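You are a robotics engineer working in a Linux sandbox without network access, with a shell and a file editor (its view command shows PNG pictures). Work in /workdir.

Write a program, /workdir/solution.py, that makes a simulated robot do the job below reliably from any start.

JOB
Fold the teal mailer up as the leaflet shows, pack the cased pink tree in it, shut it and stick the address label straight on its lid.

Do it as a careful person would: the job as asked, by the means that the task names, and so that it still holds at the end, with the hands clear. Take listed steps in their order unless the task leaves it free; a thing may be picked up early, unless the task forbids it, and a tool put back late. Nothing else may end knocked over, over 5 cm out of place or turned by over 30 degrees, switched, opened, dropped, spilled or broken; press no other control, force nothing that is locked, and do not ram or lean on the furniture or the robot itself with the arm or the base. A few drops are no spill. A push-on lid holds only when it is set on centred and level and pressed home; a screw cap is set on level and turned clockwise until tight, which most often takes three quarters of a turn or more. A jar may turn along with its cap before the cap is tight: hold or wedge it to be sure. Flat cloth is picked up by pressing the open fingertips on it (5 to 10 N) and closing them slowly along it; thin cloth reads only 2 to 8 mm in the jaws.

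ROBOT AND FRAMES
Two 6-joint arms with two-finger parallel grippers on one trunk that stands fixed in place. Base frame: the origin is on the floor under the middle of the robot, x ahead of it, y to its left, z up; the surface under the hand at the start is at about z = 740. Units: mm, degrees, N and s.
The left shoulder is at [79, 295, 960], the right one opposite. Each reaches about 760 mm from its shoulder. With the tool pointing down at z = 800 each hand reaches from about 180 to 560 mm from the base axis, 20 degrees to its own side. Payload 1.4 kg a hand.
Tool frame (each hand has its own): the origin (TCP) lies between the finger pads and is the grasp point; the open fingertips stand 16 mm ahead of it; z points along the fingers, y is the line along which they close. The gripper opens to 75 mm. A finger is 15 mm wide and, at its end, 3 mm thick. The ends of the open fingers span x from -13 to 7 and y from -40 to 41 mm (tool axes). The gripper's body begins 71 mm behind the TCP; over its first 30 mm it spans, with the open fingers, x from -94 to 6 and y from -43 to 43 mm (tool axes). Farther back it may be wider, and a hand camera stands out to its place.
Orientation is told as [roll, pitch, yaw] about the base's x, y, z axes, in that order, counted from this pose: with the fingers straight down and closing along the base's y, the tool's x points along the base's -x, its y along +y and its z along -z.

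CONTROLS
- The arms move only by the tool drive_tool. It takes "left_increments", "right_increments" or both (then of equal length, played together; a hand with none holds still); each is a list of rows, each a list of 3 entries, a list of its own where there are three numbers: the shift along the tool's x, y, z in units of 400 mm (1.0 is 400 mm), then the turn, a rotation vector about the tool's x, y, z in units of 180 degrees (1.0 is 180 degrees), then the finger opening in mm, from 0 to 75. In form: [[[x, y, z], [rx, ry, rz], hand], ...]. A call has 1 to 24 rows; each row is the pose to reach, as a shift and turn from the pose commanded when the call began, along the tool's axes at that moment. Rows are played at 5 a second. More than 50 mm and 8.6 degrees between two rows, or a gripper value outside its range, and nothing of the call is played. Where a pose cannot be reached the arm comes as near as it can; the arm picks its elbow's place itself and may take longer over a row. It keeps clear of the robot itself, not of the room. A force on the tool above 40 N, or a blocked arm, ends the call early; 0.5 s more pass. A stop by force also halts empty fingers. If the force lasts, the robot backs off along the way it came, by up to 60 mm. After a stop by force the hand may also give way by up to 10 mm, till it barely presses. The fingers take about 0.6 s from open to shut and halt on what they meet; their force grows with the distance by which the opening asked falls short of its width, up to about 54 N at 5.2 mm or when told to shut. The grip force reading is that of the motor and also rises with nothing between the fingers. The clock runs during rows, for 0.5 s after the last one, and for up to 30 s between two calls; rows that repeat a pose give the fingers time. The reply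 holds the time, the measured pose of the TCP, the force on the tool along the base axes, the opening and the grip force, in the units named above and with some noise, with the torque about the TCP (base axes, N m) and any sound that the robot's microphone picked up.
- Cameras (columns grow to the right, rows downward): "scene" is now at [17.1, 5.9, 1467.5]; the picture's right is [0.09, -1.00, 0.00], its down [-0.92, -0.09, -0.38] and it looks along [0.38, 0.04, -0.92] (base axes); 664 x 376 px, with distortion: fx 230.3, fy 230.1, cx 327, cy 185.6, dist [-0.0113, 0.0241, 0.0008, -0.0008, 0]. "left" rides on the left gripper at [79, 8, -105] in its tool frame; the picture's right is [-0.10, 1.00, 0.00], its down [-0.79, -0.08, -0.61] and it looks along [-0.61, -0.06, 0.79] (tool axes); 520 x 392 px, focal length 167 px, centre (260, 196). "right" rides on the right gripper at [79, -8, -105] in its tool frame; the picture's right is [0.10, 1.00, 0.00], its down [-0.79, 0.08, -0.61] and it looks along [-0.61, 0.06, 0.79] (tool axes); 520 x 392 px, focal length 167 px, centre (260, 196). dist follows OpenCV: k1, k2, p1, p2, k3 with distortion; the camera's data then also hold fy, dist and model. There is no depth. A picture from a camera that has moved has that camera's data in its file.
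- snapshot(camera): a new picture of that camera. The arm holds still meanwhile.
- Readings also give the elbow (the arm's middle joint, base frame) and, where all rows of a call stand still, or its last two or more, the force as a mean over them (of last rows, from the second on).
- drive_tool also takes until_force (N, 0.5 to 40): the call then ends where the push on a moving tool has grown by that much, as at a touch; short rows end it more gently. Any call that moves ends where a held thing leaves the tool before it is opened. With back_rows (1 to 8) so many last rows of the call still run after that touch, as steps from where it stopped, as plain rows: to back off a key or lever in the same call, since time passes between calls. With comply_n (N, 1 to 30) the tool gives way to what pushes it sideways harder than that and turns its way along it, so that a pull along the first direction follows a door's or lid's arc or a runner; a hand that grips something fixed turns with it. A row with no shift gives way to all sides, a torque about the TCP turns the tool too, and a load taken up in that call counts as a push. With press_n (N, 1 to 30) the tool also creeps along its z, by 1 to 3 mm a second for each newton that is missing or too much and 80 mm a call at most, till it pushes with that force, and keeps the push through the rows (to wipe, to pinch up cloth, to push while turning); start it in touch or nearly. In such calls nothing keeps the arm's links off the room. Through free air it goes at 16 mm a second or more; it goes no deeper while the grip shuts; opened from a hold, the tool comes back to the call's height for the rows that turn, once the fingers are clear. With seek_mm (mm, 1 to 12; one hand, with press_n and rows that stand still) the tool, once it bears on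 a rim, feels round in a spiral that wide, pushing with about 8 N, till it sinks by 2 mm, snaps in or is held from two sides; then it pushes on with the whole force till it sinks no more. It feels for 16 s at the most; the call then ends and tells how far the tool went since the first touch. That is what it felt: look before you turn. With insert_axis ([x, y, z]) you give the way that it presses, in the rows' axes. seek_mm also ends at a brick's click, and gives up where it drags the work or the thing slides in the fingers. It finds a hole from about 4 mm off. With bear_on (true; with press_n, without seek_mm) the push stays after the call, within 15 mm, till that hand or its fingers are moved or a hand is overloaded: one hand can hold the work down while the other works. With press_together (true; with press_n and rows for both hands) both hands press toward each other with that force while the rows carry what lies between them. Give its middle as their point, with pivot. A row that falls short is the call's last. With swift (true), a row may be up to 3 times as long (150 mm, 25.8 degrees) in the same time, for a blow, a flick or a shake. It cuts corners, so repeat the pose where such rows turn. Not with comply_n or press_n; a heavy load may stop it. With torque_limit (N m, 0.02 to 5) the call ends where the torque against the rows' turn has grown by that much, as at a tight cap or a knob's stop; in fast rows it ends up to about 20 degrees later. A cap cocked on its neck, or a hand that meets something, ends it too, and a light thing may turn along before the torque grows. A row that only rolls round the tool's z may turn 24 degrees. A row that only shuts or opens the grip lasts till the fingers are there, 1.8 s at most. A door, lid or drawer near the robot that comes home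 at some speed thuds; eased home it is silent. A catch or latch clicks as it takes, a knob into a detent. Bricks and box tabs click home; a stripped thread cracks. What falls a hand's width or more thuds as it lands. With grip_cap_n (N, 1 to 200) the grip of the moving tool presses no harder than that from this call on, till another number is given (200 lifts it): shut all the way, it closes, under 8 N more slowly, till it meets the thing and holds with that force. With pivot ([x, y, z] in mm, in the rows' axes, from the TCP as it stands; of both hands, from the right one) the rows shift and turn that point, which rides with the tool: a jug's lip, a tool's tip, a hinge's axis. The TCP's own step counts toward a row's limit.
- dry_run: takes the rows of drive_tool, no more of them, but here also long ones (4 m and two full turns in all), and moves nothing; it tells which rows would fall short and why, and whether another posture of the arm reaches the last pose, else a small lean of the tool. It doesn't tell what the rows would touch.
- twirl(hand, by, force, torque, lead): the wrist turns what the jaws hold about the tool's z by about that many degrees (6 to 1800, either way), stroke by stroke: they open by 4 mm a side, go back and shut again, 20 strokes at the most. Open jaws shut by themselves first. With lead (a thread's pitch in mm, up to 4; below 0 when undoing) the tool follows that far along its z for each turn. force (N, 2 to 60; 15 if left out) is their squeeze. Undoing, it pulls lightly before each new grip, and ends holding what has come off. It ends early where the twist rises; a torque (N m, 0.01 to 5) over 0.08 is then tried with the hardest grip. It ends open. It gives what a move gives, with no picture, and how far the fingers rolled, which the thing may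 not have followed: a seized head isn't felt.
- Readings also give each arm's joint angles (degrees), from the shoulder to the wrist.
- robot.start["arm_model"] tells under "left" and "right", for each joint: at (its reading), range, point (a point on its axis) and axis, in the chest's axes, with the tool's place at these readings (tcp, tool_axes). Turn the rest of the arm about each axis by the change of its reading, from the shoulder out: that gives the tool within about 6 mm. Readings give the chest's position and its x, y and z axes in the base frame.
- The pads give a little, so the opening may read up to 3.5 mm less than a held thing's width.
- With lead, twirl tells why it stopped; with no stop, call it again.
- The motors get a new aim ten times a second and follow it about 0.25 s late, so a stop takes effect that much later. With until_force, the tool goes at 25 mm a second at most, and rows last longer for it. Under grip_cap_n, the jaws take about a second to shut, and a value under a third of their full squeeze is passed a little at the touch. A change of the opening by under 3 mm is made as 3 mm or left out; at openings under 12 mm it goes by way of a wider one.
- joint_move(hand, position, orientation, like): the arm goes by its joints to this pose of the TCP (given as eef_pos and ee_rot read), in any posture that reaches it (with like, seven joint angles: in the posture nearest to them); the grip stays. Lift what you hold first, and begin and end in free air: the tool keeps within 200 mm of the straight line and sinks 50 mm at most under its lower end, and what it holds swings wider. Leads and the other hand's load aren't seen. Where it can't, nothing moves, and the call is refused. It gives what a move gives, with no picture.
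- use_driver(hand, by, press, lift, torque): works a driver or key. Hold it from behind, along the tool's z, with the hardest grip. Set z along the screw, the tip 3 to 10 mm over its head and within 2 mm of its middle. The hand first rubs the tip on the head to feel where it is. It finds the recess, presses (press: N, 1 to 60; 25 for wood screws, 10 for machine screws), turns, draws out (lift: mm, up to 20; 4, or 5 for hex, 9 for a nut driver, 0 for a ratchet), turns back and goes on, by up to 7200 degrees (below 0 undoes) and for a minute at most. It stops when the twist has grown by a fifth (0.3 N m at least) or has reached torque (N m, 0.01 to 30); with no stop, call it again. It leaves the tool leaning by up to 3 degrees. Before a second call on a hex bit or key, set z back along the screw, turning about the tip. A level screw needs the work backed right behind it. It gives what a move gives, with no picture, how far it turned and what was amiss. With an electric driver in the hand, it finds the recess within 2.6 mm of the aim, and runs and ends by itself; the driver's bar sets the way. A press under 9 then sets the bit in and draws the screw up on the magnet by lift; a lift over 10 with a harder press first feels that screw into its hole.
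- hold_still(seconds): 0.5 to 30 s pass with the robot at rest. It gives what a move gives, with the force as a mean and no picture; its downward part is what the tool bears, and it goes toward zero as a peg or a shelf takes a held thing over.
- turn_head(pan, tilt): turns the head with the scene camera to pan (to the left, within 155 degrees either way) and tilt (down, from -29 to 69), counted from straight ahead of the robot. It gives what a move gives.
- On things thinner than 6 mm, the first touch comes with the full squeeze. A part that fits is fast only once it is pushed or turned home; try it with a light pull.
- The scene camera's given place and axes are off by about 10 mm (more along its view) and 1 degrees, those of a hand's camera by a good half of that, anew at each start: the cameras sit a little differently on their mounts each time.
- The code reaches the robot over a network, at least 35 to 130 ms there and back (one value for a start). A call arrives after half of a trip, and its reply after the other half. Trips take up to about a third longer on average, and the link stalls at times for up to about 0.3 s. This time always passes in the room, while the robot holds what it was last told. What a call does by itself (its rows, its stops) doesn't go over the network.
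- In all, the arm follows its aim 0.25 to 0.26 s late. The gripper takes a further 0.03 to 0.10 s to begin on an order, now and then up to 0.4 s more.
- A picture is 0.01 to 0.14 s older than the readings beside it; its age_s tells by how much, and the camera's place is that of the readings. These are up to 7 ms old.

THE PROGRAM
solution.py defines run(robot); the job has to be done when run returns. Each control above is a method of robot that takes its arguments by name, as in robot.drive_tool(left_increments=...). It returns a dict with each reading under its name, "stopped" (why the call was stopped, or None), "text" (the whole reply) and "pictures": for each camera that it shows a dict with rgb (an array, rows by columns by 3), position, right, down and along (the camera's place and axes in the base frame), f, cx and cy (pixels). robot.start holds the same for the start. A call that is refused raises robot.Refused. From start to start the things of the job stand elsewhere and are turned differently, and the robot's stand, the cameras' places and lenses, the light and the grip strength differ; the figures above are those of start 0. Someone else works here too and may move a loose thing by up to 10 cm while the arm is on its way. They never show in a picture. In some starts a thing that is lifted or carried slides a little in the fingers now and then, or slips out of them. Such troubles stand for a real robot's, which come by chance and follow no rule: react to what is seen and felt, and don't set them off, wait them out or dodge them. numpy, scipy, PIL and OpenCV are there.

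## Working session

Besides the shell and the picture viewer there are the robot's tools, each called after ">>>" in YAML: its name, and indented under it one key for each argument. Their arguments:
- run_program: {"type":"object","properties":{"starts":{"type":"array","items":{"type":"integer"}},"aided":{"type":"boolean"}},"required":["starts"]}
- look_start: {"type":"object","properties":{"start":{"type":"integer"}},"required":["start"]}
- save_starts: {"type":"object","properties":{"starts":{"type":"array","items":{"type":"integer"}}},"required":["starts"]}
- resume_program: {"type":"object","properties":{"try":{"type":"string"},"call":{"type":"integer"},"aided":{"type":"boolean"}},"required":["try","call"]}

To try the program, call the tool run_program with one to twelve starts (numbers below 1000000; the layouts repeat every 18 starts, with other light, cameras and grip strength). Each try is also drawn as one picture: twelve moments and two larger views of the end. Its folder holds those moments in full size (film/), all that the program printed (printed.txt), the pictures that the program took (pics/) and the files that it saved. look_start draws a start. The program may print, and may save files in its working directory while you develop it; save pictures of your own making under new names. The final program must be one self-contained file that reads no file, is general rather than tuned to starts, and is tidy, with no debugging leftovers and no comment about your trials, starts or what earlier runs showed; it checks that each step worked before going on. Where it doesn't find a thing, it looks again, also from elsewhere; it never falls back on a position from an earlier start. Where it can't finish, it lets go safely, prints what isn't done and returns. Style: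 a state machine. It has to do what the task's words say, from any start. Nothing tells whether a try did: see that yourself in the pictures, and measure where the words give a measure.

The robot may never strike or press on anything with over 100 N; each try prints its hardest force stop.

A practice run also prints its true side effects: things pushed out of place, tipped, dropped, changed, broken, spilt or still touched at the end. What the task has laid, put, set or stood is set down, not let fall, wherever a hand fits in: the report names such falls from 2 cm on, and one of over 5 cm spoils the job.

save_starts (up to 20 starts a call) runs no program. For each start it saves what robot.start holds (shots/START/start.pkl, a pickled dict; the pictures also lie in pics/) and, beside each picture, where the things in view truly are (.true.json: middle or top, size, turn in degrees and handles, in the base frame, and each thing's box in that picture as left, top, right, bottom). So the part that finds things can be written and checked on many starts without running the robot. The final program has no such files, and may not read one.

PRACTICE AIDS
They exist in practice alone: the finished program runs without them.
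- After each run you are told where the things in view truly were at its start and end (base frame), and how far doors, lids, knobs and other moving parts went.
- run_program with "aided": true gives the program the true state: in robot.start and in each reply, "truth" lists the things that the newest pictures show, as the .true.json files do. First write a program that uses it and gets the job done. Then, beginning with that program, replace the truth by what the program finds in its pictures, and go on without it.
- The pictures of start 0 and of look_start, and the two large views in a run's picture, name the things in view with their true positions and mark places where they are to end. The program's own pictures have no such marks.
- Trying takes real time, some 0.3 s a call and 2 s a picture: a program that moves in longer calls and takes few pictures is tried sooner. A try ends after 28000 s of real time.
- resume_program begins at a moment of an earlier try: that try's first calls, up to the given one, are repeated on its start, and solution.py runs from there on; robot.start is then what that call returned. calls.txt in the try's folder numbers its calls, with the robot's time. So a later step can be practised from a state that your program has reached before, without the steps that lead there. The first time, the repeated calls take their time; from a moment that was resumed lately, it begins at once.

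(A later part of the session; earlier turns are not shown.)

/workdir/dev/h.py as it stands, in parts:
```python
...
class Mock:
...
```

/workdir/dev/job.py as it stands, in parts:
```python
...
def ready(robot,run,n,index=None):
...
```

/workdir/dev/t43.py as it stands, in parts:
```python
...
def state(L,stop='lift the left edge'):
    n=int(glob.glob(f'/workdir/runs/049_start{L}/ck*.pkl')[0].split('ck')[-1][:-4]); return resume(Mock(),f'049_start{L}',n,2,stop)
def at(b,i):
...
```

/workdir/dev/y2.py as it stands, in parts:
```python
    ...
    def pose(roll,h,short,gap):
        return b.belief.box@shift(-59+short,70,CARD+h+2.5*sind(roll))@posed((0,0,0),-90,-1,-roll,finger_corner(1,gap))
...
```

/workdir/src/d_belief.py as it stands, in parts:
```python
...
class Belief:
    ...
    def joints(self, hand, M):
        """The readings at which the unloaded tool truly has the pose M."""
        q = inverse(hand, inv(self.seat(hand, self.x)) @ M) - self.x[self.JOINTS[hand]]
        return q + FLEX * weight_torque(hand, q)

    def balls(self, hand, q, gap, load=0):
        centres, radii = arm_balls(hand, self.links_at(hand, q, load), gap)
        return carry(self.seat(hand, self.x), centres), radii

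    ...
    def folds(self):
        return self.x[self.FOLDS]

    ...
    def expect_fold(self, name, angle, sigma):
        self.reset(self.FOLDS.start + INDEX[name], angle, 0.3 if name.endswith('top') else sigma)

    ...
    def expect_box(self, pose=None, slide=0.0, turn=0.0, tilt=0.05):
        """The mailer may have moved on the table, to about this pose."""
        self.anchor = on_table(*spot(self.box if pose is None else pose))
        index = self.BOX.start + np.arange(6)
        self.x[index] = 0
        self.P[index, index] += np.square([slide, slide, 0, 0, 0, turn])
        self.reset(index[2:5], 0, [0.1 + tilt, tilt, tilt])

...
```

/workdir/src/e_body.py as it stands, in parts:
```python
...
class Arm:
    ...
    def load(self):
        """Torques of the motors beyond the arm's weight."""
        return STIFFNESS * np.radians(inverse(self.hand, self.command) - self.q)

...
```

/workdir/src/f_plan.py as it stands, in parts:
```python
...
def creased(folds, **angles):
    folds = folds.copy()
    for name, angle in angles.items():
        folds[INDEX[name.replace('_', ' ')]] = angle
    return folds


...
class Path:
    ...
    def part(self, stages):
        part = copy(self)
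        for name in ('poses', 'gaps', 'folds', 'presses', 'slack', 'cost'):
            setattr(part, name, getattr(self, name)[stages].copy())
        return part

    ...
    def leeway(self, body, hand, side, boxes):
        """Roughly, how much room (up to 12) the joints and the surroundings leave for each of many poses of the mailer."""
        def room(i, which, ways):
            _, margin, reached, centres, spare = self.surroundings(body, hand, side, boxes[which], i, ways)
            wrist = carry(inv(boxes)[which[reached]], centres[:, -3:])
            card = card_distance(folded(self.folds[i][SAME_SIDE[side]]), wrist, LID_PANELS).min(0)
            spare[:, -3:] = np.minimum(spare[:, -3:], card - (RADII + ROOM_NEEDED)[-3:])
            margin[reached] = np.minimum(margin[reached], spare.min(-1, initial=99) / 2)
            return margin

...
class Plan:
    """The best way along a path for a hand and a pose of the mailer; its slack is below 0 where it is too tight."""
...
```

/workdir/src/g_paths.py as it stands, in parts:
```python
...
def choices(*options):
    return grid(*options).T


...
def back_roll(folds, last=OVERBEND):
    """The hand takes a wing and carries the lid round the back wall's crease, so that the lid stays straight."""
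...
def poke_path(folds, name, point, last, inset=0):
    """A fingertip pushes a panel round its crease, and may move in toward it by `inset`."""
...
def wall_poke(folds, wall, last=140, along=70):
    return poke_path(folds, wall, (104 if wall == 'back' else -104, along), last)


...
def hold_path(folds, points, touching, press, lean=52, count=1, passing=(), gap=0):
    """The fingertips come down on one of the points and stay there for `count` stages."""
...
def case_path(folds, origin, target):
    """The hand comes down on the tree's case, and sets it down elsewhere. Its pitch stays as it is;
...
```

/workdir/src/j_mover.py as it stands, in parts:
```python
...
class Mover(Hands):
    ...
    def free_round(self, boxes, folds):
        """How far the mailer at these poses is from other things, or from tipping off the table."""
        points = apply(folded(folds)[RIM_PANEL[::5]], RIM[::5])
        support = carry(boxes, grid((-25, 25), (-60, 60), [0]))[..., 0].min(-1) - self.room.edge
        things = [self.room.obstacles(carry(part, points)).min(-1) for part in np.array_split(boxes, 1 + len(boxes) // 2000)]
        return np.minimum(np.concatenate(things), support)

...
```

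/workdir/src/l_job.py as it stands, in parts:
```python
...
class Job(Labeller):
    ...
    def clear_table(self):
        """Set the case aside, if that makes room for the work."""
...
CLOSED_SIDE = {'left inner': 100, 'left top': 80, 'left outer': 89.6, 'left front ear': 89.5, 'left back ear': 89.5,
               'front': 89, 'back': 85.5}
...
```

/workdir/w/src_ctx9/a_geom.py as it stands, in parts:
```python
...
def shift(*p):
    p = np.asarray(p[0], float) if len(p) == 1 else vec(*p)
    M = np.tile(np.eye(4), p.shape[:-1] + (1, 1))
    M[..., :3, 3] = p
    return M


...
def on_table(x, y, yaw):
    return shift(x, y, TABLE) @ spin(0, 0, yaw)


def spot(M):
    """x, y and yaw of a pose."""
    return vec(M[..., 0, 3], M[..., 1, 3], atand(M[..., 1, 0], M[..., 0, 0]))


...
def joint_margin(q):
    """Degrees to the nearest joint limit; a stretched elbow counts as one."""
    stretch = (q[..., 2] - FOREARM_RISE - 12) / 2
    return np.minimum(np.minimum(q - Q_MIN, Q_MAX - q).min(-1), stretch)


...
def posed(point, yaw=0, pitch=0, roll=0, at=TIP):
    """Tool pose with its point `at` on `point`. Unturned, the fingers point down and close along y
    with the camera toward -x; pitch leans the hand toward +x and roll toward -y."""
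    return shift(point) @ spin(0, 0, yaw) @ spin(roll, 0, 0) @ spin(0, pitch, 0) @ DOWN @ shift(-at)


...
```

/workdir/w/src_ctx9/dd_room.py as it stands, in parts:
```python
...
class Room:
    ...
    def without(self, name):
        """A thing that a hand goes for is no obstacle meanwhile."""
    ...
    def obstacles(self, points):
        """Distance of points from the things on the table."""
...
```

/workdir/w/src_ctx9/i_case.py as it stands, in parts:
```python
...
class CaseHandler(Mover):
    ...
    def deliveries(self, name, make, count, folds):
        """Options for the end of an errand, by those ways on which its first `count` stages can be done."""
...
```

```bash
cd /workdir; awk '$1>=486 && $1<=584' runs/103_start7/log.txt | grep -v 'travel\|settle' | cut -c1-170; echo; awk '$1>=352 && $1<=413' runs/103_start5/log.txt | grep -v 'travel\|settle' | cut -c1-170
```

```text
486 l [112.6 85.1 17.5] err [-1.5 0.9 -1.5] rot [0 -0 -0] F [7 0 -0] gap 36>35.9 0N take_card<roll
487 l [113.8 83.5 20.0] err [-0.3 -0.8 1.1] rot [-0 -0 -0] F [5 0 -1] gap 12>12.1 1N take_card<roll
488 l [114.0 82.3 23.7] err [-0.0 -1.9 4.8] rot [-1 -1 -0] F [4 -0 -1] gap 0>2.0 46N take_card<roll
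489 l [114.0 82.3 23.7] err [-0.0 -1.9 4.8] rot [-1 -1 -0] F [4 -0 -1] gap 0>2.0 46N strive<roll
490 l [112.9 83.4 28.3] err [1.7 -0.9 2.1] rot [-1 -1 -0] F [-2 -1 1] gap 0>2.0 46N strive<roll
491 l [109.2 82.0 33.8] err [1.9 -2.2 0.7] rot [-1 -1 -1] F [-3 -0 1] gap 0>2.0 47N strive<roll
492 l [104.1 82.9 39.0] err [1.3 -1.5 -0.0] rot [-0 -1 -0] F [0 1 1] gap 0>2.0 47N strive<roll
493 l [98.5 83.6 43.5] err [0.9 -0.9 -0.8] rot [-0 -1 0] F [2 1 2] gap 0>2.0 47N strive<roll
494 l [92.7 84.6 48.4] err [1.0 -0.1 -0.5] rot [-0 -0 0] F [-2 0 2] gap 0>2.0 46N strive<roll
495 l [86.5 85.0 52.1] err [1.1 0.2 -0.5] rot [-0 -0 0] F [1 1 2] gap 0>2.0 47N strive<roll
496 l [78.8 85.7 55.5] err [0.1 0.8 -0.1] rot [-0 0 0] F [-3 -0 2] gap 0>2.0 47N strive<roll
497 l [71.5 85.7 57.9] err [-0.0 0.7 0.3] rot [-0 0 1] F [1 1 3] gap 0>2.0 47N strive<roll
498 l [64.2 85.2 59.6] err [-0.1 0.3 0.9] rot [-0 0 0] F [-3 -0 2] gap 0>2.0 46N strive<roll
499 l [55.9 84.8 60.3] err [-0.9 -0.2 1.3] rot [-1 0 0] F [-4 -1 2] gap 0>2.0 46N strive<roll
500 l [48.4 84.3 60.8] err [-0.5 -0.7 2.6] rot [-1 1 -0] F [-6 -2 -1] gap 0>2.0 46N strive<roll
502 l [83.0 85.5 55.0] err [-1.5 0.7 1.9] rot [-0 0 0] F [5 -1 -1] gap 0>2.0 47N roll<fold
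503 l [82.8 85.8 54.1] err [-1.8 1.0 1.0] rot [-0 0 0] F [4 -1 -1] gap 36>36.3 0N roll<fold
504 l [83.3 130.7 72.0] err [-1.1 -0.1 -0.6] rot [0 -0 -0] F [5 3 1] gap 36>36.3 0N roll<fold
505 LOOK left 0.94 231 1.1s front 80/82 back 49/48 Ltop ?/5 Linner ?/19 Lwing 7/8 Rinner 25/25 box 382 75 25
507 r [-0.2 -139.9 22.5] err [-1.9 -0.1 -0.1] rot [0 0 0] F [0 1 0] gap 0>0.0 44N let_go<leave
511 LOOK scene left right 0.95 1390 4.2s front ?/80 back ?/49 Ltop ?/5 Linner 24/18 Lwing 7/8 Rinner ?/25 box 381 74 25
513 LOOK right 0.90 297 0.2s front 80/81 back 49/49 Ltop ?/5 Linner ?/18 Lwing ?/8 Rinner 25/25 box 381 74 25
515 r [5.5 -136.2 8.3] err [0.2 -0.0 1.0] rot [-0 0 0] F [-1 0 -2] gap 0>0.0 44N hold<fold
516 r [5.2 -137.2 8.6] err [-0.1 -0.9 1.3] rot [-0 -0 0] F [4 0 -17] gap 0>0.0 44N bear<hold
518 LOOK left 0.86 221 0.2s front 80/80 back 49/49 Ltop ?/5 Linner ?/19 Lwing 7/8 Rinner 25/25 box 381 74 25
524 l [98.2 87.2 46.2] err [2.5 2.3 0.3] rot [0 -0 0] F [-15 1 -1] gap 36>36.3 0N take_card<roll
525 l [97.5 86.3 46.5] err [1.8 1.4 0.7] rot [0 -0 0] F [-9 0 -1] gap 12>12.5 0N take_card<roll
526 l [96.7 86.0 48.1] err [1.1 1.1 2.2] rot [0 0 0] F [-11 1 -1] gap 0>2.0 57N take_card<roll
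527 l [96.7 86.0 48.1] err [1.1 1.1 2.2] rot [0 0 0] F [-11 1 -1] gap 0>2.0 57N strive<roll
528 l [92.0 85.4 51.9] err [1.4 0.5 2.3] rot [0 0 0] F [-16 2 -2] gap 0>2.0 57N strive<roll
529 l [86.1 85.1 54.9] err [0.9 0.1 2.2] rot [-0 0 0] F [-11 1 -1] gap 0>2.0 56N strive<roll
530 l [81.0 84.9 57.4] err [1.6 -0.1 2.1] rot [-0 0 0] F [-10 1 -1] gap 0>2.0 57N strive<roll
531 l [75.4 84.3 60.0] err [1.9 -0.7 2.8] rot [-0 0 -0] F [-11 1 -2] gap 0>2.0 57N strive<roll
532 l [68.5 84.3 61.7] err [1.2 -0.7 3.3] rot [-0 0 -0] F [-9 -0 -2] gap 0>2.0 56N strive<roll
533 l [62.3 84.4 62.5] err [1.3 -0.6 3.5] rot [-0 0 0] F [-10 0 -3] gap 0>2.0 57N strive<roll
534 l [55.5 84.2 62.7] err [0.8 -0.8 3.9] rot [-0 0 -0] F [-9 0 -4] gap 0>2.0 57N strive<roll
535 l [49.3 83.8 62.4] err [1.0 -1.2 4.4] rot [-0 0 -0] F [-10 -0 -5] gap 0>2.0 57N strive<roll
536 l [42.4 83.5 61.1] err [0.5 -1.5 4.7] rot [-1 0 -0] F [-7 -2 -6] gap 0>2.0 57N strive<roll
537 l [36.0 82.7 59.7] err [0.1 -2.3 5.6] rot [-0 0 -0] F [-8 -3 -10] gap 0>2.0 57N strive<roll
538 l [29.2 81.1 57.3] err [-0.9 -4.0 6.1] rot [-1 1 -1] F [-7 -11 -13] gap 0>2.0 58N strive<roll
539 l [28.6 80.9 57.1] err [-1.6 -4.1 5.9] rot [-1 1 -1] F [-6 -10 -14] gap 0>2.0 57N strive<roll
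540 l [28.5 80.7 56.7] err [-1.6 -4.3 5.5] rot [-1 0 -1] F [-6 -9 -12] gap 0>2.0 57N strive<roll
542 l [78.2 84.4 61.7] err [4.2 -0.6 4.7] rot [-0 -0 0] F [-5 -1 -3] gap 0>2.0 57N roll<fold
543 l [78.7 84.1 61.7] err [4.7 -0.9 4.7] rot [-0 -0 0] F [-4 -0 -3] gap 36>36.3 0N roll<fold
544 l [85.4 121.5 94.0] err [3.7 1.2 2.4] rot [0 -0 0] F [-8 -0 -2] gap 36>35.9 0N roll<fold
545 LOOK left 0.94 216 1.3s front 80/81 back 65/66 Ltop ?/5 Linner ?/19 Lwing 4/5 Rinner 25/25 box 382 75 25
547 r [1.3 -136.2 24.0] err [-2.2 -0.1 0.3] rot [0 0 0] F [-1 1 0] gap 0>0.0 44N let_go<leave
551 LOOK scene left right 0.95 1410 5.2s front ?/80 back ?/66 Ltop ?/5 Linner 24/18 Lwing 4/4 Rinner ?/25 box 381 74 25
553 LOOK right 0.90 312 0.2s front 80/80 back 65/66 Ltop ?/5 Linner ?/19 Lwing ?/5 Rinner 25/26 box 381 74 25
556 r [5.8 -134.6 7.4] err [-0.2 -0.5 1.0] rot [-0 0 -0] F [1 -0 -2] gap 0>0.0 44N hold<fold
557 r [7.0 -133.8 8.8] err [1.0 0.3 2.4] rot [0 0 -0] F [-4 1 -17] gap 0>0.0 44N bear<hold
560 LOOK left 0.85 177 0.4s front ?/84 back 65/66 Ltop 0/5 Linner ?/21 Lwing 4/4 Rinner 25/26 box 380 74 25
566 r [8.1 -134.1 8.6] err [0.9 0.1 2.2] rot [0 0 -0] F [-4 1 -16] gap 0>0.0 43N strive<poke
566 l [88.6 68.4 40.7] err [3.9 1.8 1.2] rot [0 -0 0] F [-22 2 3] gap 0>0.0 44N strive<poke
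567 r [7.9 -134.4 8.1] err [0.7 -0.3 1.8] rot [1 -0 -0] F [2 0 -16] gap 0>0.0 44N strive<poke
567 l [71.8 67.5 45.7] err [1.1 1.2 1.4] rot [1 0 -0] F [-15 1 2] gap 0>0.0 43N strive<poke
568 r [8.0 -134.0 8.2] err [0.9 0.2 1.9] rot [1 0 -0] F [1 1 -16] gap 0>0.0 43N strive<poke
568 l [57.3 68.4 44.5] err [1.7 2.9 0.1] rot [1 0 -0] F [-18 0 2] gap 0>0.0 44N strive<poke
569 r [7.9 -134.6 7.9] err [0.8 -0.4 1.6] rot [1 0 -0] F [2 1 -16] gap 0>0.0 44N strive<poke
569 l [43.9 69.0 39.6] err [1.6 3.4 -0.5] rot [1 -0 -0] F [-11 -1 -1] gap 0>0.0 43N strive<poke
570 r [7.8 -134.9 8.0] err [0.8 -0.7 1.7] rot [1 -0 -1] F [5 0 -16] gap 0>0.0 44N strive<poke
570 l [34.6 68.6 32.1] err [3.8 3.8 0.8] rot [1 0 -0] F [-21 -1 -1] gap 0>0.0 43N strive<poke
571 r [7.7 -134.6 7.7] err [0.7 -0.4 1.4] rot [1 -0 -1] F [5 -0 -16] gap 0>0.0 44N strive<poke
571 l [33.1 68.8 32.0] err [2.5 4.2 0.7] rot [1 0 0] F [-17 -1 -2] gap 0>0.0 43N strive<poke
572 r [7.7 -135.0 7.7] err [0.8 -0.8 1.4] rot [1 -0 -1] F [5 0 -16] gap 0>0.0 44N strive<poke
572 l [32.8 69.1 31.7] err [2.4 4.3 0.3] rot [1 0 0] F [-13 -2 -3] gap 0>0.0 43N strive<poke
573 r [7.6 -134.1 7.5] err [0.6 0.0 1.3] rot [1 -0 -0] F [5 0 -16] gap 0>0.0 44N strive<poke
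573 l [32.6 68.8 31.7] err [2.1 4.4 0.3] rot [1 0 -0] F [-15 -1 -3] gap 0>0.0 44N strive<poke
574 l [31.8 68.8 27.4] err [0.7 3.1 -4.0] rot [1 -0 -0] F [-9 0 -15] gap 0>0.0 43N poke<fold
576 r [7.8 -134.0 8.5] err [0.9 0.1 2.3] rot [1 0 -0] F [-3 1 -16] gap 0>0.0 44N poke<fold
576 l [74.3 67.6 48.4] err [3.9 2.1 4.2] rot [0 -0 0] F [0 -1 -2] gap 0>0.0 44N poke<fold
577 l [93.8 92.1 64.8] err [4.5 2.2 4.2] rot [-0 -0 0] F [-4 -1 -2] gap 0>0.0 43N withdraw<poke
578 LOOK left 0.83 333 1.3s front ?/82 back 83/84 Lbear -5/-4 Ltop 0/5 Linner ?/21 Lwing 4/4 Rbear -5/-4 Rinner 25/26 box 378 75 26
580 r [7.5 -136.0 23.4] err [-0.1 -0.2 -0.0] rot [0 0 0] F [-5 2 1] gap 0>0.0 44N let_go<leave
584 LOOK scene left right 0.96 1379 3.4s front ?/81 back ?/84 Lbear ?/-5 Ltop ?/5 Linner 24/20 Lwing 4/4 Rbear ?/-4 Rinner ?/26 box 379 74 26

355 r [114.9 -85.7 17.7] err [0.4 -1.5 0.0] rot [0 0 -0] F [45 9 -4] gap 36>36.0 0N take_card<roll
356 r [113.6 -85.1 15.1] err [-0.9 -0.9 -2.5] rot [-0 0 -0] F [18 4 -1] gap 12>9.5 2N take_card<roll
357 r [112.9 -84.2 16.3] err [-1.6 0.0 -1.4] rot [0 0 0] F [47 8 -4] gap 0>2.0 56N take_card<roll
358 r [112.9 -84.2 16.3] err [-1.6 0.0 -1.4] rot [0 0 0] F [47 8 -4] gap 0>2.0 56N strive<roll
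359 r [109.4 -83.5 29.2] err [-1.6 0.7 2.4] rot [1 0 1] F [-14 -3 2] gap 0>2.0 56N strive<roll
360 r [103.8 -84.2 34.4] err [-2.1 0.1 -0.7] rot [1 0 0] F [-0 0 2] gap 0>2.0 56N strive<roll
361 r [97.1 -85.4 41.3] err [-2.8 -0.9 -0.8] rot [0 1 0] F [-5 -1 2] gap 0>2.0 56N strive<roll
362 r [91.1 -86.1 45.8] err [-1.8 -1.4 -2.3] rot [-0 1 -0] F [-7 -2 2] gap 0>2.0 56N strive<roll
363 r [82.7 -87.3 50.7] err [-2.3 -2.5 -2.1] rot [-0 1 -1] F [-3 -0 1] gap 0>2.0 56N strive<roll
364 r [75.2 -87.1 54.5] err [-1.2 -2.2 -1.8] rot [-0 1 -1] F [-5 -1 1] gap 0>2.0 56N strive<roll
365 r [66.5 -87.1 56.7] err [-1.0 -2.1 -1.6] rot [-0 1 -1] F [-2 0 2] gap 0>2.0 56N strive<roll
366 r [57.6 -86.9 58.3] err [-0.6 -1.9 -0.7] rot [-0 1 -0] F [-6 -1 1] gap 0>2.0 56N strive<roll
367 r [45.7 -86.4 57.7] err [-2.7 -1.4 -0.3] rot [0 1 0] F [-4 1 0] gap 0>2.0 56N strive<roll
368 r [37.2 -85.6 56.7] err [-1.8 -0.6 1.3] rot [0 1 -0] F [-3 1 -2] gap 0>2.0 56N strive<roll
369 r [27.3 -84.1 54.2] err [-2.9 0.9 2.9] rot [1 1 0] F [-0 2 -4] gap 0>2.0 56N strive<roll
371 r [70.4 -85.6 59.3] err [-3.1 -0.6 2.1] rot [0 1 0] F [4 2 -1] gap 0>2.0 56N roll<fold
372 r [70.9 -86.4 60.0] err [-2.6 -1.4 2.8] rot [0 1 0] F [3 3 -2] gap 36>36.0 0N roll<fold
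373 r [73.1 -133.8 70.2] err [1.1 -0.9 -0.9] rot [-0 0 0] F [-5 -1 1] gap 36>36.0 0N roll<fold
374 LOOK right 0.93 201 1.1s front 80/80 back 61/63 Ltop 0/6 Linner 24/21 Rtop ?/-4 Rinner ?/30 Rwing 5/5 box 378 118 -10
376 l [2.6 133.1 19.7] err [-0.2 -2.3 -0.3] rot [-0 0 -0] F [-2 -2 2] gap 0>0.0 38N let_go<leave
380 LOOK scene left right 0.90 1335 3.7s front ?/79 back ?/63 Ltop 0/6 Linner 24/20 Rtop ?/-4 Rinner ?/30 Rwing ?/5 box 376 119 -10
382 LOOK left 0.83 273 0.2s front 80/79 back 61/62 Ltop 0/6 Linner 24/19 Rtop ?/-4 Rinner ?/30 Rwing ?/5 box 376 119 -10
387 l [5.5 133.3 7.5] err [-0.5 -0.8 1.0] rot [-0 0 -0] F [-1 -3 -2] gap 0>0.0 38N hold<fold
388 l [5.8 136.2 5.0] err [-0.2 2.1 -1.5] rot [0 1 0] F [-4 -6 -15] gap 0>0.0 38N bear<hold
391 LOOK right 0.88 258 0.6s front ?/79 back 61/62 Ltop 0/6 Linner 24/19 Rtop ?/-4 Rinner ?/30 Rwing 5/5 box 376 119 -10
397 l [6.2 135.9 5.1] err [-0.1 1.8 -1.3] rot [0 1 0] F [-4 -6 -15] gap 0>0.0 38N strive<poke
397 r [87.7 -68.1 37.3] err [0.8 0.7 -0.0] rot [0 -1 -0] F [76 22 -8] gap 0>0.0 42N strive<poke
398 l [6.1 135.2 5.0] err [-0.2 1.2 -1.4] rot [-0 1 0] F [-4 -6 -14] gap 0>0.0 38N strive<poke
398 r [75.0 -68.1 39.4] err [-0.5 0.4 -2.8] rot [-0 0 0] F [-22 -6 4] gap 0>0.0 42N strive<poke
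399 l [6.1 134.3 5.5] err [-0.1 0.2 -0.9] rot [-0 1 0] F [-1 -4 -15] gap 0>0.0 39N strive<poke
399 r [64.5 -70.6 42.0] err [0.3 -1.1 -2.5] rot [-0 -0 -0] F [-3 -0 1] gap 0>0.0 42N strive<poke
400 l [5.8 133.9 5.4] err [-0.4 -0.2 -1.0] rot [-0 1 0] F [-1 -4 -15] gap 0>0.0 38N strive<poke
400 r [52.8 -71.1 39.7] err [0.4 -0.9 -3.1] rot [-1 -0 -0] F [-6 -1 1] gap 0>0.0 42N strive<poke
401 l [5.0 133.8 5.2] err [-1.1 -0.2 -1.2] rot [-0 1 0] F [-1 -4 -15] gap 0>0.0 38N strive<poke
401 r [40.6 -73.4 30.2] err [-0.5 -2.9 -7.8] rot [-1 -0 -0] F [-5 -1 1] gap 0>0.0 43N strive<poke
402 l [4.1 132.8 5.3] err [-2.0 -1.2 -1.1] rot [-1 1 0] F [0 -3 -15] gap 0>0.0 38N strive<poke
402 r [33.3 -74.5 20.0] err [2.2 -4.0 -10.3] rot [-2 -1 -1] F [-2 0 0] gap 0>0.0 42N strive<poke
403 r [27.4 -81.5 1.6] err [-4.8 -13.4 -28.6] rot [-6 -1 -0] F [-2 3 -15] gap 0>0.0 42N poke<fold
405 l [4.3 132.6 5.2] err [-1.8 -1.4 -1.2] rot [-1 1 0] F [-3 -4 -15] gap 0>0.0 38N poke<fold
405 r [73.0 -71.5 42.0] err [-0.3 0.0 -0.3] rot [-0 -0 -0] F [26 7 -3] gap 0>0.0 42N poke<fold
406 r [89.3 -97.5 58.9] err [-0.4 -0.3 -0.5] rot [-0 -0 -0] F [37 8 -3] gap 0>0.0 43N withdraw<poke
407 LOOK right 0.90 188 2.5s front ?/81 back 61/61 Lfear -1/-3 Lbear 1/-7 Ltop 1/12 Linner 24/17 Rinner ?/25 Rwing 5/4 box 349 122 -21
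409 l [8.5 138.0 21.6] err [1.9 0.5 1.5] rot [-0 0 -0] F [-5 -7 1] gap 0>0.0 38N let_go<leave
413 LOOK scene left right 0.79 1006 7.3s front ?/62 back ?/61 Ltop 1/7 Linner 24/24 Rfear ?/6 Rinner ?/29 Rwing ?/5 box 349 123 -20
```

```bash
cd /workdir/dev; export OMP_NUM_THREADS=1 OPENBLAS_NUM_THREADS=1; cat > t54.py <<'E'
from job import *
b=ready(Mock(),'049_start0',42,2)
b.room.tree=None
sp=np.flatnonzero((SPOTS[:,2]%20==0)&(abs(SPOTS[:,2])<=60)&(SPOTS[:,0]%40==0)&(SPOTS[:,1]%40==0)&(SPOTS[:,0]>=280)&(SPOTS[:,0]<=520)&(SPOTS[:,1]<260))
print(len(sp))
for rest in (14,62):
  f=creased(np.zeros(len(PANELS)),front=80,left_inner=24,right_inner=24,back=rest)
  fr=b.free_round(BOXES[sp],f)>8
  for last in (120,130,138,145):
    p=back_roll(f,last)
    W=p.leeway(b,'left','left',BOXES[sp]); k=(W>1)&fr
    print(rest,last,'ways',(p.slack[0]>=0).sum(),'free',fr.sum(),'worker ok',k.sum(),(fr&(W>4)).sum(),[SPOTS[sp[i]].astype(int).tolist() for i in np.argsort(-W*fr)[:6]],np.sort(W*fr)[-1].round())
E
python3 t54.py
```

```text
539
14 120 ways 23 free 189 worker ok 20 10 [[320, -160, 60], [320, -120, 40], [320, -80, 40], [280, -120, 40], [280, -80, 40], [280, -40, 40]] 11.0
14 130 ways 23 free 189 worker ok 2 0 [[320, -120, 40], [440, 80, 60], [360, -40, 20], [520, 80, -60], [520, 80, -40], [520, 80, -20]] 4.0
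14 138 ways 23 free 189 worker ok 1 0 [[440, 80, 60], [520, 80, -60], [520, 80, -40], [520, 80, -20], [520, 80, 0], [520, 80, 20]] 3.0
14 145 ways 23 free 189 worker ok 0 0 [[280, -160, -60], [280, -160, -40], [280, -160, -20], [280, -160, 0], [280, -160, 20], [280, -160, 40]] 0.0
62 120 ways 33 free 355 worker ok 150 142 [[280, 40, 20], [440, 80, 20], [480, 120, 60], [440, 120, 60], [440, 80, 60], [440, 80, 40]] 12.0
62 130 ways 33 free 355 worker ok 109 90 [[480, 80, 60], [480, 120, 20], [480, 80, 40], [480, 120, 40], [480, 120, 60], [440, 80, 40]] 12.0
62 138 ways 33 free 355 worker ok 39 31 [[480, 80, 60], [480, 80, 40], [480, 120, 60], [480, 120, 40], [440, 80, 40], [360, -120, 0]] 12.0
62 145 ways 33 free 355 worker ok 12 8 [[480, 80, 40], [480, 80, 60], [480, 120, 40], [480, 120, 60], [440, 80, 40], [440, 120, 40]] 12.0
```

```bash
cd /workdir/dev; export OMP_NUM_THREADS=1 OPENBLAS_NUM_THREADS=1; cat > t55.py <<'E'
from job import *
b=ready(Mock(),'049_start0',42,2)
b.room.tree=None
sp=np.flatnonzero((SPOTS[:,2]%20==0)&(abs(SPOTS[:,2])<=60)&(SPOTS[:,0]%40==0)&(SPOTS[:,1]%40==0)&(SPOTS[:,0]>=280)&(SPOTS[:,0]<=520)&(SPOTS[:,1]<260))
for rest in (52,62,72):
  f=creased(np.zeros(len(PANELS)),front=80,left_inner=24,right_inner=24,back=rest)
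  fr=b.free_round(BOXES[sp],f)>8
  H={}
  for name,pts,press in (('a',[(0,132)],15),('b',[(-25,130)],20),('c',[(0,132)],20)):
    h=hold_path(f,[(*pt,CARD) for pt in pts],['bottom','left outer'],press,passing=wall_poke(f,'back').folds[1::2]); H[name]=h.leeway(b,'right','right',BOXES[sp])>1
  for d,along in ((45,70),(54,70),(54,35),(68,90),(68,70),(68,35),(68,0),(68,-35)):
    p=poke_path(f,'back',(59+d,along),140)
    W=p.leeway(b,'left','left',BOXES[sp]); k=(W>1)&fr
    print(rest,d,along,'ways',(p.slack>=0).sum(1),'ok',k.sum(),{n:int((k&h).sum()) for n,h in H.items()},[SPOTS[sp[i]].astype(int).tolist() for i in np.argsort(-W*fr*H['b'])[:3]])
E
python3 t55.py
```

```text
52 45 70 ways [  15    0  101  375  761 1175 1499] ok 0 {'a': 0, 'b': 0, 'c': 0} [[280, -160, -60], [280, -160, -40], [280, -160, -20]]
52 54 70 ways [  26    3  128  420  827 1236 1590] ok 58 {'a': 54, 'b': 54, 'c': 54} [[280, 0, 20], [280, 0, 40], [280, 0, 60]]
52 54 35 ways [  13    0   76  335  724 1128 1479] ok 0 {'a': 0, 'b': 0, 'c': 0} [[280, -160, -60], [280, -160, -40], [280, -160, -20]]
52 68 90 ways [ 135   22  199  528  931 1344 1717] ok 150 {'a': 137, 'b': 118, 'c': 137} [[280, 40, 20], [520, 120, 20], [280, 40, 60]]
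52 68 70 ways [  51   12  149  458  854 1267 1650] ok 62 {'a': 57, 'b': 57, 'c': 57} [[280, 0, 20], [280, 0, 40], [280, 0, 60]]
52 68 35 ways [  28    3  103  387  775 1180 1547] ok 59 {'a': 55, 'b': 55, 'c': 55} [[280, 0, 20], [280, 0, 40], [280, 0, 60]]
52 68 0 ways [  14    0   74  329  701 1094 1471] ok 0 {'a': 0, 'b': 0, 'c': 0} [[280, -160, -60], [280, -160, -40], [280, -160, -20]]
52 68 -35 ways [  28    3  103  387  775 1180 1547] ok 5 {'a': 5, 'b': 5, 'c': 5} [[280, -80, 60], [280, -40, 60], [280, -120, 60]]
62 45 70 ways [  96   42  205  504  857 1221 1499] ok 98 {'a': 91, 'b': 87, 'c': 91} [[280, 0, 20], [280, 0, 40], [280, 0, 60]]
62 54 70 ways [ 128   60  235  558  923 1278 1590] ok 105 {'a': 98, 'b': 94, 'c': 98} [[280, 0, 20], [280, 0, 40], [280, 0, 60]]
62 54 35 ways [  76   29  167  468  817 1172 1479] ok 60 {'a': 55, 'b': 55, 'c': 55} [[280, 0, 20], [280, 0, 40], [280, 0, 60]]
62 68 90 ways [ 277  106  325  660 1030 1391 1717] ok 131 {'a': 122, 'b': 114, 'c': 122} [[280, 0, 20], [280, 0, 40], [280, 0, 60]]
62 68 70 ways [ 157   76  270  595  952 1313 1650] ok 103 {'a': 96, 'b': 93, 'c': 96} [[280, 0, 20], [280, 0, 40], [280, 0, 60]]
62 68 35 ways [ 104   45  211  522  864 1225 1547] ok 93 {'a': 86, 'b': 84, 'c': 86} [[280, 0, 20], [280, 0, 40], [280, 0, 60]]
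62 68 0 ways [  78   24  161  456  785 1143 1471] ok 45 {'a': 42, 'b': 42, 'c': 42} [[280, 0, 40], [280, 0, 60], [280, 40, 40]]
62 68 -35 ways [ 104   45  211  522  864 1225 1547] ok 46 {'a': 39, 'b': 38, 'c': 39} [[280, 0, 40], [280, 0, 60], [280, 40, 40]]
72 45 70 ways [ 234  126  419  796 1187 1499] ok 143 {'a': 123, 'b': 123, 'c': 123} [[280, 0, 20], [280, 0, 40], [280, 0, 60]]
72 54 70 ways [ 281  162  474  857 1246 1590] ok 144 {'a': 128, 'b': 126, 'c': 128} [[280, 0, 20], [280, 0, 40], [280, 0, 60]]
72 54 35 ways [ 189   99  375  756 1133 1479] ok 86 {'a': 71, 'b': 74, 'c': 71} [[280, 0, 20], [280, 0, 40], [280, 0, 60]]
72 68 90 ways [ 467  246  570  961 1352 1717] ok 158 {'a': 134, 'b': 132, 'c': 134} [[280, 0, 20], [280, 0, 40], [280, 0, 60]]
72 68 70 ways [ 340  186  508  881 1278 1650] ok 133 {'a': 116, 'b': 116, 'c': 116} [[280, 0, 20], [280, 0, 40], [280, 0, 60]]
72 68 35 ways [ 255  132  430  803 1188 1547] ok 120 {'a': 103, 'b': 105, 'c': 103} [[280, 0, 20], [280, 0, 40], [280, 0, 60]]
72 68 0 ways [ 195   96  369  737 1106 1471] ok 81 {'a': 67, 'b': 69, 'c': 67} [[280, 0, 20], [280, 0, 40], [280, 0, 60]]
72 68 -35 ways [ 255  132  430  803 1188 1547] ok 84 {'a': 65, 'b': 67, 'c': 65} [[280, 0, 20], [280, 0, 40], [280, 0, 60]]
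```

```bash
cd /workdir; cut -c1-180 w/m11.txt | tail -62; cat src/dd_room.py
```

```text
  use ll 2 [[0, -10, -2], [0, -10, 47]] at [421. -27.   3.] 0s
  MOCK clear left [ -3.5 133.6  -2.8  76.  342. ]
40-69 [3] lift the left edge: True | Linner ?/24 | est 421 -27 3 0s
  use rr 2 [[0, -1, 2], [0, -1, -47]] at [421. -27.   3.] 0s
  MOCK clear right [ -3.5  87.9  -3.1  77.6 383.8]
69-97 [4] lift the right edge: True | Rinner ?/24 | est 421 -27 3 0s
  use ll 2 [[-90, -35, 2], [-90, -35, -47]] hold bottom 64 6 at [421. -27.   3.] 5s
97-125 [5] crease the front wall: False | front ?/24 | est 421 -27 3 5s
  use ll 2 [[-90, -35, 2], [-90, -35, -47]] hold bottom 64 6 at [421. -27.   3.] 4s
  MOCK clear left [ -3.5 170.1  -2.8  76.8  67.7]
125-159 [5] crease the front wall: True | front ?/39 | est 420 -27 3 5s
  use ll -0 [[-90, -45, 15], [-90, -45, 4]] at [420. -27.   3.] 0s
159-175 [6] raise the front wall: True | front ?/79 | est 420 -27 3 1s
  use rr 2 [[86, -1, 2], [86, -1, -47]] hold bottom 64 6 at [420. -27.   3.] 5s
175-203 [7] crease the back wall: True | back ?/12 | est 420 -27 3 5s
  spot [420. -20.  30.] 4s
  advance 215 3 True [420. -20.  30.] 0s
  use ll 0 [[-24, 3, -62], [-88, -60, -4]] hold bottom 0 7 at [420. -20.  30.] 69s
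203-255 [8] raise the back wall: True | back ?/74 Lwing ?/5 | est 420 -20 30 69s
255-255 [9] set the back wall: TROUBLE |  | est 420 -20 30 6s
set the back wall: there is no place where the hands can do it
258-258 [9] set the back wall: TROUBLE |  | est 420 -20 30 6s
set the back wall: there is no place where the hands can do it
261-261 [9] set the back wall: TROUBLE |  | est 420 -20 30 5s
set the back wall: there is no place where the hands can do it
  use ll 3 [[-15, 10, -50], [0, -30, -50]] hold bottom 64 6 at [420. -20.  30.] 3s
264-291 [10] fold in the left back ear: True | Lbear ?/79 | est 420 -20 30 4s
  use ll 3 [[-135, 10, 30], [-150, -40, 40]] hold bottom 64 6 at [420. -20.  30.] 4s
291-317 [11] fold in the left front ear: True | Lfear ?/79 | est 419 -20 30 10s
  spot [400.   0. -10.] 11s
  advance 329 5 True [400.   0. -10.] 0s
  use rr 1 [[15, 10, 40], [0, -30, 50]] hold bottom 64 6 at [400.   0. -10.] 22s
317-359 [12] fold in the right back ear: True | Rbear ?/79 | est 400 0 -10 24s
  use rr 1 [[135, 0, -30], [135, -40, -30]] hold bottom 64 6 at [400.   0. -10.] 4s
359-384 [13] fold in the right front ear: True | Rfear ?/79 | est 399 0 -10 10s
  use rr 2 [[-15, 30, 40], [-15, 30, 40]] hold front 26 7 at [399.   0. -10.] 4s
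384-408 [14] straighten the back wall: False | front ?/85 | est 399 0 -10 9s
  use ll 1 [[0, -22, -58], [0, -22, 2]] hold front 26 4 at [399.   0. -10.] 0s
408-444 [15] crease the top of the left side: True | Louter ?/24 Ltop ?/52 Linner ?/20 | est 399 0 -10 1s
  use ll 13 [[0, -30, -42], [0, -30, 0]] hold front 26 4 at [399.   0. -10.] 0s
444-505 [16] close the left side: True | front ?/89 back ?/86 Lfear ?/90 Lbear ?/90 Louter ?/90 Ltop ?/80 Linner ?/100 | est 399 -0 -10 1s
505-505 [17] press the left side home: True |  | est 399 -0 -10 0s
  spot [400.  20.  10.] 6s
  advance 516 3 True [400.  20.  10.] 0s
  use rr 2 [[0, -28, 58], [0, -28, -2]] hold front 26 4 at [400.  20.  10.] 7s
505-555 [18] crease the top of the right side: True | Router ?/24 Rtop ?/52 Rinner ?/20 | est 400 20 10 8s
  use rr 5 [[0, -40, 42], [0, -40, 0]] hold front 26 4 at [400.  20.  10.] 0s
555-616 [19] close the right side: True | Rfear ?/90 Rbear ?/90 Router ?/90 Rtop ?/80 Rinner ?/100 | est 399 20 10 1s
616-616 [20] press the right side home: True |  | est 399 20 10 0s
616-616 [21] pack the tree: TROUBLE |  | est 399 20 10 1s
pack the tree: there is no place where the hands can do it
619-619 [21] pack the tree: TROUBLE |  | est 399 20 10 1s
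pack the tree: there is no place where the hands can do it
622-622 [21] pack the tree: TROUBLE |  | est 399 20 10 1s
pack the tree: there is no place where the hands can do it
625-625 [21] pack the tree: TROUBLE |  | est 399 20 10 1s
pack the tree: there is no place where the hands can do it
628-628 [21] pack the tree: TROUBLE |  | est 399 20 10 1s
pack the tree: there is no place where the hands can do it
Not done: pack the tree; bend the tuck flap; bend the left wing; bend the right wing; line the mailer up; shut the lid; lay the label on the lid; press the label down
from contextlib import contextmanager
from functools import cached_property
from scipy import ndimage
from d_belief import *

# ---------------------------------------------------------------------------
# The other things on the table
# ---------------------------------------------------------------------------

CASE = np.array([100.0, 52.0, 41.0])
LABEL, LABEL_HEIGHT = np.array([86.0, 56.0]), 75.0


def grid(*axes):
    return vec(*[g.ravel() for g in np.meshgrid(*axes, indexing='ij')])


def outline(half_x, half_y, z, count=8):
    t = np.linspace(-0.9, 0.9, count)
    return np.vstack([grid(t * half_x, (-half_y, half_y), [z]), grid((-half_x, half_x), t * half_y, [z])])


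class Tints:
    """Maps of how much each pixel of a picture has of a quality."""

    def __init__(self, view):
        self.view = view
        self.red, self.green, self.blue = np.moveaxis(view.rgb / np.maximum(view.light, 25)[..., None], 2, 0)

    @cached_property
    def pink(self):
        return np.clip(np.minimum(4 * (self.red - self.green), 8 * (self.blue - self.green) + 0.8), 0, 1)

    @cached_property
    def brown(self):
        return np.clip(np.minimum(3 * (self.red - self.blue) - 0.3, 8 * (self.green - self.blue)), 0, 1)

    @cached_property
    def teal(self):
        return np.clip(4 * (np.minimum(self.green, self.blue) - self.red) - 0.4, 0, 1)

    @cached_property
    def gaudy(self):
        """Coloured, but neither teal nor green."""
        return np.clip(5 * (np.maximum(self.red, self.blue - 0.2) - np.minimum(self.green, self.blue)) - 0.8, 0, 1)

    @cached_property
    def bright(self):
        """The logarithm of the brightness; teal does not count as dark."""
        return np.log(self.view.light + 1.5 * np.maximum(self.view.teal - 8, 0) + 10)

    @cached_property
    def line(self):
        """Darker than both its sides."""
        around = cv2.morphologyEx(self.view.light, cv2.MORPH_CLOSE, np.ones((7, 7), np.uint8))
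        return np.clip(2 * (1 - self.view.light / np.maximum(around, 20)), 0, 1)


class Pattern:
    """How a thing looks: parts of (tint, weight, points in its frame), and the score that makes it sure."""

    def __init__(self, enough, *parts):
        self.enough, self.parts = enough, parts

    def score(self, tints, camera, poses):
        total = 0
        for tint, weight, points in self.parts:
            pixels = tints.view.project(camera, carry(poses, points))
            values = ndimage.map_coordinates(getattr(tints, tint), pixels.T[::-1], order=1, mode='nearest')
            total = total + weight * values.mean(0) - (~tints.view.shows(pixels, 0)).mean(-1) * 0.3
        return total

    def find(self, tints, camera, spots, step=(8, 8, 10)):
        """The best pose on the table near any of the spots (x, y, yaw), or None."""
        if not len(spots):
            return None
        scores = np.concatenate([self.score(tints, camera, on_table(*part.T))
                                 for part in np.array_split(spots, 1 + len(spots) // 5000)])
        best = spots[np.argsort(scores)[-12:]]
        around = grid(*3 * [(0, -1, 1)]) * step
        for scale in np.repeat((0.5, 0.25, 0.12, 0.05), 3):
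            tries = best[:, None] + scale * around
            scores = self.score(tints, camera, on_table(*tries.reshape(-1, 3).T)).reshape(len(best), -1)
            best = tries[np.arange(len(best)), scores.argmax(1)]
        return on_table(*best[scores.max(1).argmax()]) if scores.max() > self.enough else None


def label_edges(reach):
    return [('bright', 0.5, outline(*(LABEL / 2 - reach), LABEL_HEIGHT)),
            ('bright', -0.5, outline(*(LABEL / 2 + reach), LABEL_HEIGHT))]


TREE = Pattern(1.0, ('pink', 0.8, grid((14, 24, 34), (-10, 0, 10), [24])),
               ('brown', 0.8, grid((-37, -31), (-10, 0, 10), [22])), ('line', 1.2, outline(48.5, 24.5, 3, 12)),
               ('gaudy', -1.5, outline(62, 40, 20)), ('gaudy', -0.7, grid((-15, -5), (-14, 14), [22])))
FEEDER = Pattern(0.6, *label_edges(4), ('bright', 0.5, grid((-30, 0, 30), (-15, 15), [LABEL_HEIGHT])),
                 ('bright', -0.25, grid((58, 88), (-45, 0, 45), [LABEL_HEIGHT])),
                 ('bright', -0.25, grid((0, 30), (-45, 45), [LABEL_HEIGHT])),
                 ('teal', -1, outline(55, 40, LABEL_HEIGHT)))
LABEL_ON_FEEDER = Pattern(0.4, *label_edges(1.2), *label_edges(3))
TREE_IN_MAILER = Pattern(0.5, *TREE.parts[:2])
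LABEL_ON_LID = Pattern(0.8, ('teal', -1, outline(*(LABEL / 2 - 3), WALL)), ('teal', 1, outline(*(LABEL / 2 + 3), WALL)))
LEAFLET = Pattern(0.6, ('bright', 1, grid([5], np.linspace(-200, 200, 21), [3])),
                  ('bright', -1, grid([-6], np.linspace(-200, 200, 21), [0])),
                  ('teal', 0.4, grid((30, 40), (90, 105, 120), [45])),
                  ('teal', 0.4, grid((25, 45), (-65, -85, -140), [45])),
                  ('teal', -2, grid((-5, 5), np.linspace(-200, 200, 21), [3])),
                  ('teal', -1, grid((30, 40), (-190, -20, 20, 190), [45])))


def block(pose, low, high):
    """The planes that bound a box."""
    return np.c_[np.vstack([np.eye(3), -np.eye(3)]), np.r_[-np.array(high), low]] @ inv(pose)


def find_tree(view, camera):
    tints, cells = Tints(view), grid(np.arange(150, 800, 7.0), np.arange(-450, 560, 7.0), [TABLE + 24])
    pixels = view.project(camera, cells)
    seen = view.shows(pixels) & (apply(inv(camera), cells)[:, 2] > 20)
    crowns = cells[seen & (sample(cv2.blur(tints.pink, (5, 5)), pixels[None])[0] > 0.3), None]
    yaws = np.arange(0, 360, 10)
    return TREE.find(tints, camera, vec(crowns[..., 0] - 24 * cosd(yaws), crowns[..., 1] - 24 * sind(yaws),
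                                        yaws).reshape(-1, 3))


def find_feeder(view, camera):
    return FEEDER.find(Tints(view), camera, grid(np.arange(220, 760, 10.0), np.arange(-520, 520, 10.0),
                                                 np.arange(-60, 61, 15)))


def find_leaflet(view, camera):
    return LEAFLET.find(Tints(view), camera, grid(np.arange(520, 860, 6.0), np.arange(-240, 241, 20.0),
                                                  np.arange(-30, 31, 2)), (6, 20, 2))


FINDERS = {'tree': find_tree, 'feeder': find_feeder, 'leaflet': find_leaflet}


class Room:
    """What stands on the table, from a picture of the scene. Things that were not found are None."""

    CELL = 4.0
    AXES = np.arange(0, 900, CELL), np.arange(-800, 800, CELL)

    def __init__(self, view, camera):
        tints = Tints(view)
        self.tree, self.feeder, self.leaflet = (find(view, camera) for find in FINDERS.values())
        xs, ys = self.AXES
        cells = grid(xs, ys, [TABLE]).reshape(len(xs), len(ys), 3)
        brown, teal, gaudy = (top_view(view, camera, image, cells)[0] for image in (tints.brown, tints.teal, tints.gaudy))
        middle = (abs(cells[..., 1]) < 300) & (teal < 0.3)
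        floor = ((brown > 0.3) & middle).sum(1) > 0.6 * middle.sum(1)
        self.edge = max([185.0, *xs[floor & (xs < 450)]])
        clutter = (gaudy > 0.3) & (cells[..., 0] > self.edge + 8) & (cells[..., 0] < 760)
        if self.tree is not None:
            clutter &= (abs(apply(inv(self.tree), cells)[..., :2]) > CASE[:2] / 2 + 22).any(-1)
        low = ndimage.binary_opening(ndimage.binary_closing(clutter, np.ones((2, 2))), np.ones((5, 5)))
        tall = ndimage.binary_opening(clutter & (brown > 0.3), np.ones((16, 12)))
        self.clutter = [(self.CELL * ndimage.distance_transform_edt(~mask) - 4, TABLE + height)
                        for mask, height in ((low, 68), (tall, 220)) if mask.any()]

    @contextmanager
    def without(self, name):
        """A thing that a hand goes for is no obstacle meanwhile."""
        pose = getattr(self, name)
        setattr(self, name, None)
        try:
            yield pose
        finally:
            setattr(self, name, pose)

    def obstacles(self, points):
        """Distance of points from the things on the table."""
        bodies = []
        if self.feeder is not None:
            bodies += [block(self.feeder, (-22, -60, 0), (102, 60, 77)), block(self.feeder, (-45, -30, 68), (0, 30, 77))]
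        if self.leaflet is not None:
            bodies.append(block(self.leaflet @ spin(0, 33, 0), (-3, -230, -99), (300, 230, 420)))
        if self.tree is not None:
            bodies.append(block(self.tree, (-52, -28, 0), (52, 28, 42)))
        result = np.full(points.shape[:-1], 999.0)
        for planes in bodies:
            result = np.minimum(result, beyond(planes, points))
        i, j = ((points[..., k] - axis[0]).clip(0, np.ptp(axis)) / self.CELL + 0.5 for k, axis in enumerate(self.AXES))
        for field, top in self.clutter:
            beside = field[i.astype(int), j.astype(int)].clip(0)
            result = np.minimum(result, np.sqrt(beside ** 2 + (points[..., 2] - top).clip(0) ** 2))
        return result
```

```bash
cd /workdir/dev; export OMP_NUM_THREADS=1 OPENBLAS_NUM_THREADS=1; cat > t56.py <<'E'
from job import *
import sys
for L,n in {0:42,1:36,3:40,5:44,7:36,11:40,12:38,14:40,15:36,16:42}.items():
  b=ready(Mock(),f'049_start{L}',n,2)
  t=spot(b.room.tree); b.clear_table(); 
  f=creased(np.zeros(len(PANELS)),**CLOSED_SIDE,**{k.replace('left','right'):v for k,v in CLOSED_SIDE.items() if 'left' in k})
  b.belief.x=b.belief.x.copy()
  for p,a in zip(PANELS,f): b.belief.expect_fold(p.name,a,1) if a else 0
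  b.belief.expect_box(on_table(400,20,10),1,1)
  O=b.deliveries('tree',partial(case_path,target=PACKED),2,b.belief.folds)
  sp=np.flatnonzero((SPOTS[:,2]%20==0)&(abs(SPOTS[:,2])<=60)&(SPOTS[:,0]%40==0)&(SPOTS[:,1]%40==0)&(SPOTS[:,0]>=280)&(SPOTS[:,0]<=520)&(SPOTS[:,1]<260))
  fr=b.free_round(BOXES[sp],b.belief.folds)>8
  flip, pitch, roll, turn = choices((0, 180), np.arange(-40, 41, 10), (0, -12, 12, -24, 24), (0, 180))
  for o in O[:1]:
    k=(o.path.slack>=0).all(0)
    with b.room.without('tree') as pose:
      p=case_path(b.belief.folds,inv(b.belief.box)@pose,PACKED); tk=Plan(b,'left','left',p.part(slice(2)),b.belief.box,NOBODY).slacks
    print(L,'from',t.round(),'at',spot(b.room.tree).round(),'take pitches',sorted(set(pitch[tk>-1].astype(int).tolist())),'put',sorted(set(pitch[(p.slack>=0).all(0)].astype(int).tolist())),'ways',k.sum(),'spots',((o.leeway(b,BOXES[sp])>1)&fr).sum())
E
python3 t56.py 2>&1 | grep -v 'case to\|MOCK'
```

```text
0 from [336. 347. 152.] at [620. 430.  60.] take pitches [-40, -30, -20] put [-40, -30, -20, -10, 0] ways 10 spots 101
1 from [639. 271.  74.] at [660. 355.   0.] take pitches [-40, -30] put [-40, -30, -20, -10, 0] ways 6 spots 72
3 from [502. 257. -70.] at [620. 475.  45.] take pitches [-40, -30, -20] put [-40, -30, -20, -10, 0] ways 12 spots 98
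5 from [ 568.  178. -119.] at [666. 310.   0.] take pitches [-40, -30] put [-40, -30, -20, -10, 0] ways 12 spots 116
7 from [ 412.  351. -179.] at [650. 445.  30.] take pitches [-40, -30] put [-40, -30, -20, -10, 0] ways 10 spots 102
11 from [678. 285.  74.] at [678. 285.  74.] take pitches [] put [-40, -30, -20, -10, 0] ways 0 spots 0
12 from [ 386.  402. -164.] at [575. 445.  75.] take pitches [-40, -30, -20, -10, 0] put [-40, -30, -20, -10, 0] ways 16 spots 105
14 from [434. 279. -33.] at [665. 310.   0.] take pitches [-40, -30] put [-40, -30, -20, -10, 0] ways 12 spots 98
15 from [444. 269. -40.] at [575. 490.  30.] take pitches [-20] put [-40, -30, -20, -10, 0] ways 6 spots 80
16 from [250. 313. -96.] at [575. 460.  75.] take pitches [-40, -30, -20, -10, 0] put [-40, -30, -20, -10, 0] ways 18 spots 134
```

```bash
cd /workdir/dev; export OMP_NUM_THREADS=1 OPENBLAS_NUM_THREADS=1; cat > t57.py <<'E'
from job import *
b=ready(Mock(),f'049_start11',40,2)
print('leaflet',spot(b.room.leaflet),'feeder',spot(b.room.feeder),'tree',spot(b.room.tree),b.room.edge)
flip, pitch, roll = choices((0, 180), np.arange(-40, 41, 10), np.arange(-36,37,6))
with b.room.without('tree') as pose:
  T=pose@posed((0,0,25),flip,pitch,roll,at=PAD)
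  for nm,P in (('take',T),('above',T@shift(0,0,-70))):
    q=b.belief.joints('left',P); m=joint_margin(q); c=b.belief.balls('left',q,75)[0]
    ob=(b.room.obstacles(c)-RADII-np.maximum(ROOM_NEEDED,5)); tb=(c[...,2]-TABLE-RADII-ROOM_NEEDED).min(1)
    for i in np.argsort(-np.minimum(np.minimum(m-4,ob.min(1)),tb))[:6]: print(nm,flip[i],pitch[i],roll[i],'margin',m[i].round(),'obst',ob[i].min().round(),ob[i].argmin(),'table',tb[i].round(),q[i].round())
E
python3 t57.py; ls ../shots/11/pics; python3 - <<'E'
import json
for t in json.load(open('/workdir/shots/11/pics/000_scene.true.json')):
    if 'mailer ' not in t['name']: print({k:v for k,v in t.items() if k in('name','centre','yaw','size','top')})
E
```

```text
leaflet [767.6  16.   -0.1] feeder [ 626.4 -271.8  -11.8] tree [678.4 284.8  73.5] 316.0
take 180.0 30.0 24.0 margin 11.0 obst 47.0 1 table -1.0 [ 13.  75.  47.  30. 118. -92.]
take 180.0 20.0 18.0 margin 3.0 obst 44.0 1 table 1.0 [ 10.  80.  31.  47. 107. -94.]
take 0.0 -40.0 -18.0 margin 6.0 obst 43.0 18 table -1.0 [  9.  76.  38.  40. 126.  82.]
take 0.0 -30.0 -18.0 margin 4.0 obst 43.0 18 table -2.0 [  6.  77.  34.  44. 116.  80.]
take 180.0 20.0 24.0 margin 12.0 obst 47.0 1 table -2.0 [ 10.  72.  51.  30. 107. -94.]
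take 180.0 10.0 18.0 margin 2.0 obst 44.0 0 table 1.0 [  8.  80.  29.  50.  96. -97.]
above 0.0 -30.0 -36.0 margin 32.0 obst 98.0 17 table 39.0 [  8.  47.  90.   2. 114.  84.]
above 0.0 -20.0 -36.0 margin 32.0 obst 78.0 17 table 44.0 [  3.  46.  89.   4. 101.  81.]
above 0.0 -40.0 -36.0 margin 30.0 obst 110.0 18 table 34.0 [ 13.  50.  88.   2. 127.  88.]
above 0.0 -10.0 -36.0 margin 29.0 obst 61.0 17 table 47.0 [-2. 48. 84.  9. 88. 77.]
above 180.0 30.0 36.0 margin 29.0 obst 117.0 1 table 41.0 [ 16.  54.  83.   5. 119. -88.]
above 0.0 -30.0 -30.0 margin 27.0 obst 105.0 17 table 45.0 [  8.  50.  80.  15. 115.  84.]
000_left.json
000_left.png
000_left.true.json
000_right.json
000_right.png
000_right.true.json
000_scene.json
000_scene.png
000_scene.true.jsonTraceback (most recent call last):
  File "<stdin>", line 3, in <module>
TypeError: string indices must be integers, not 'str'
```

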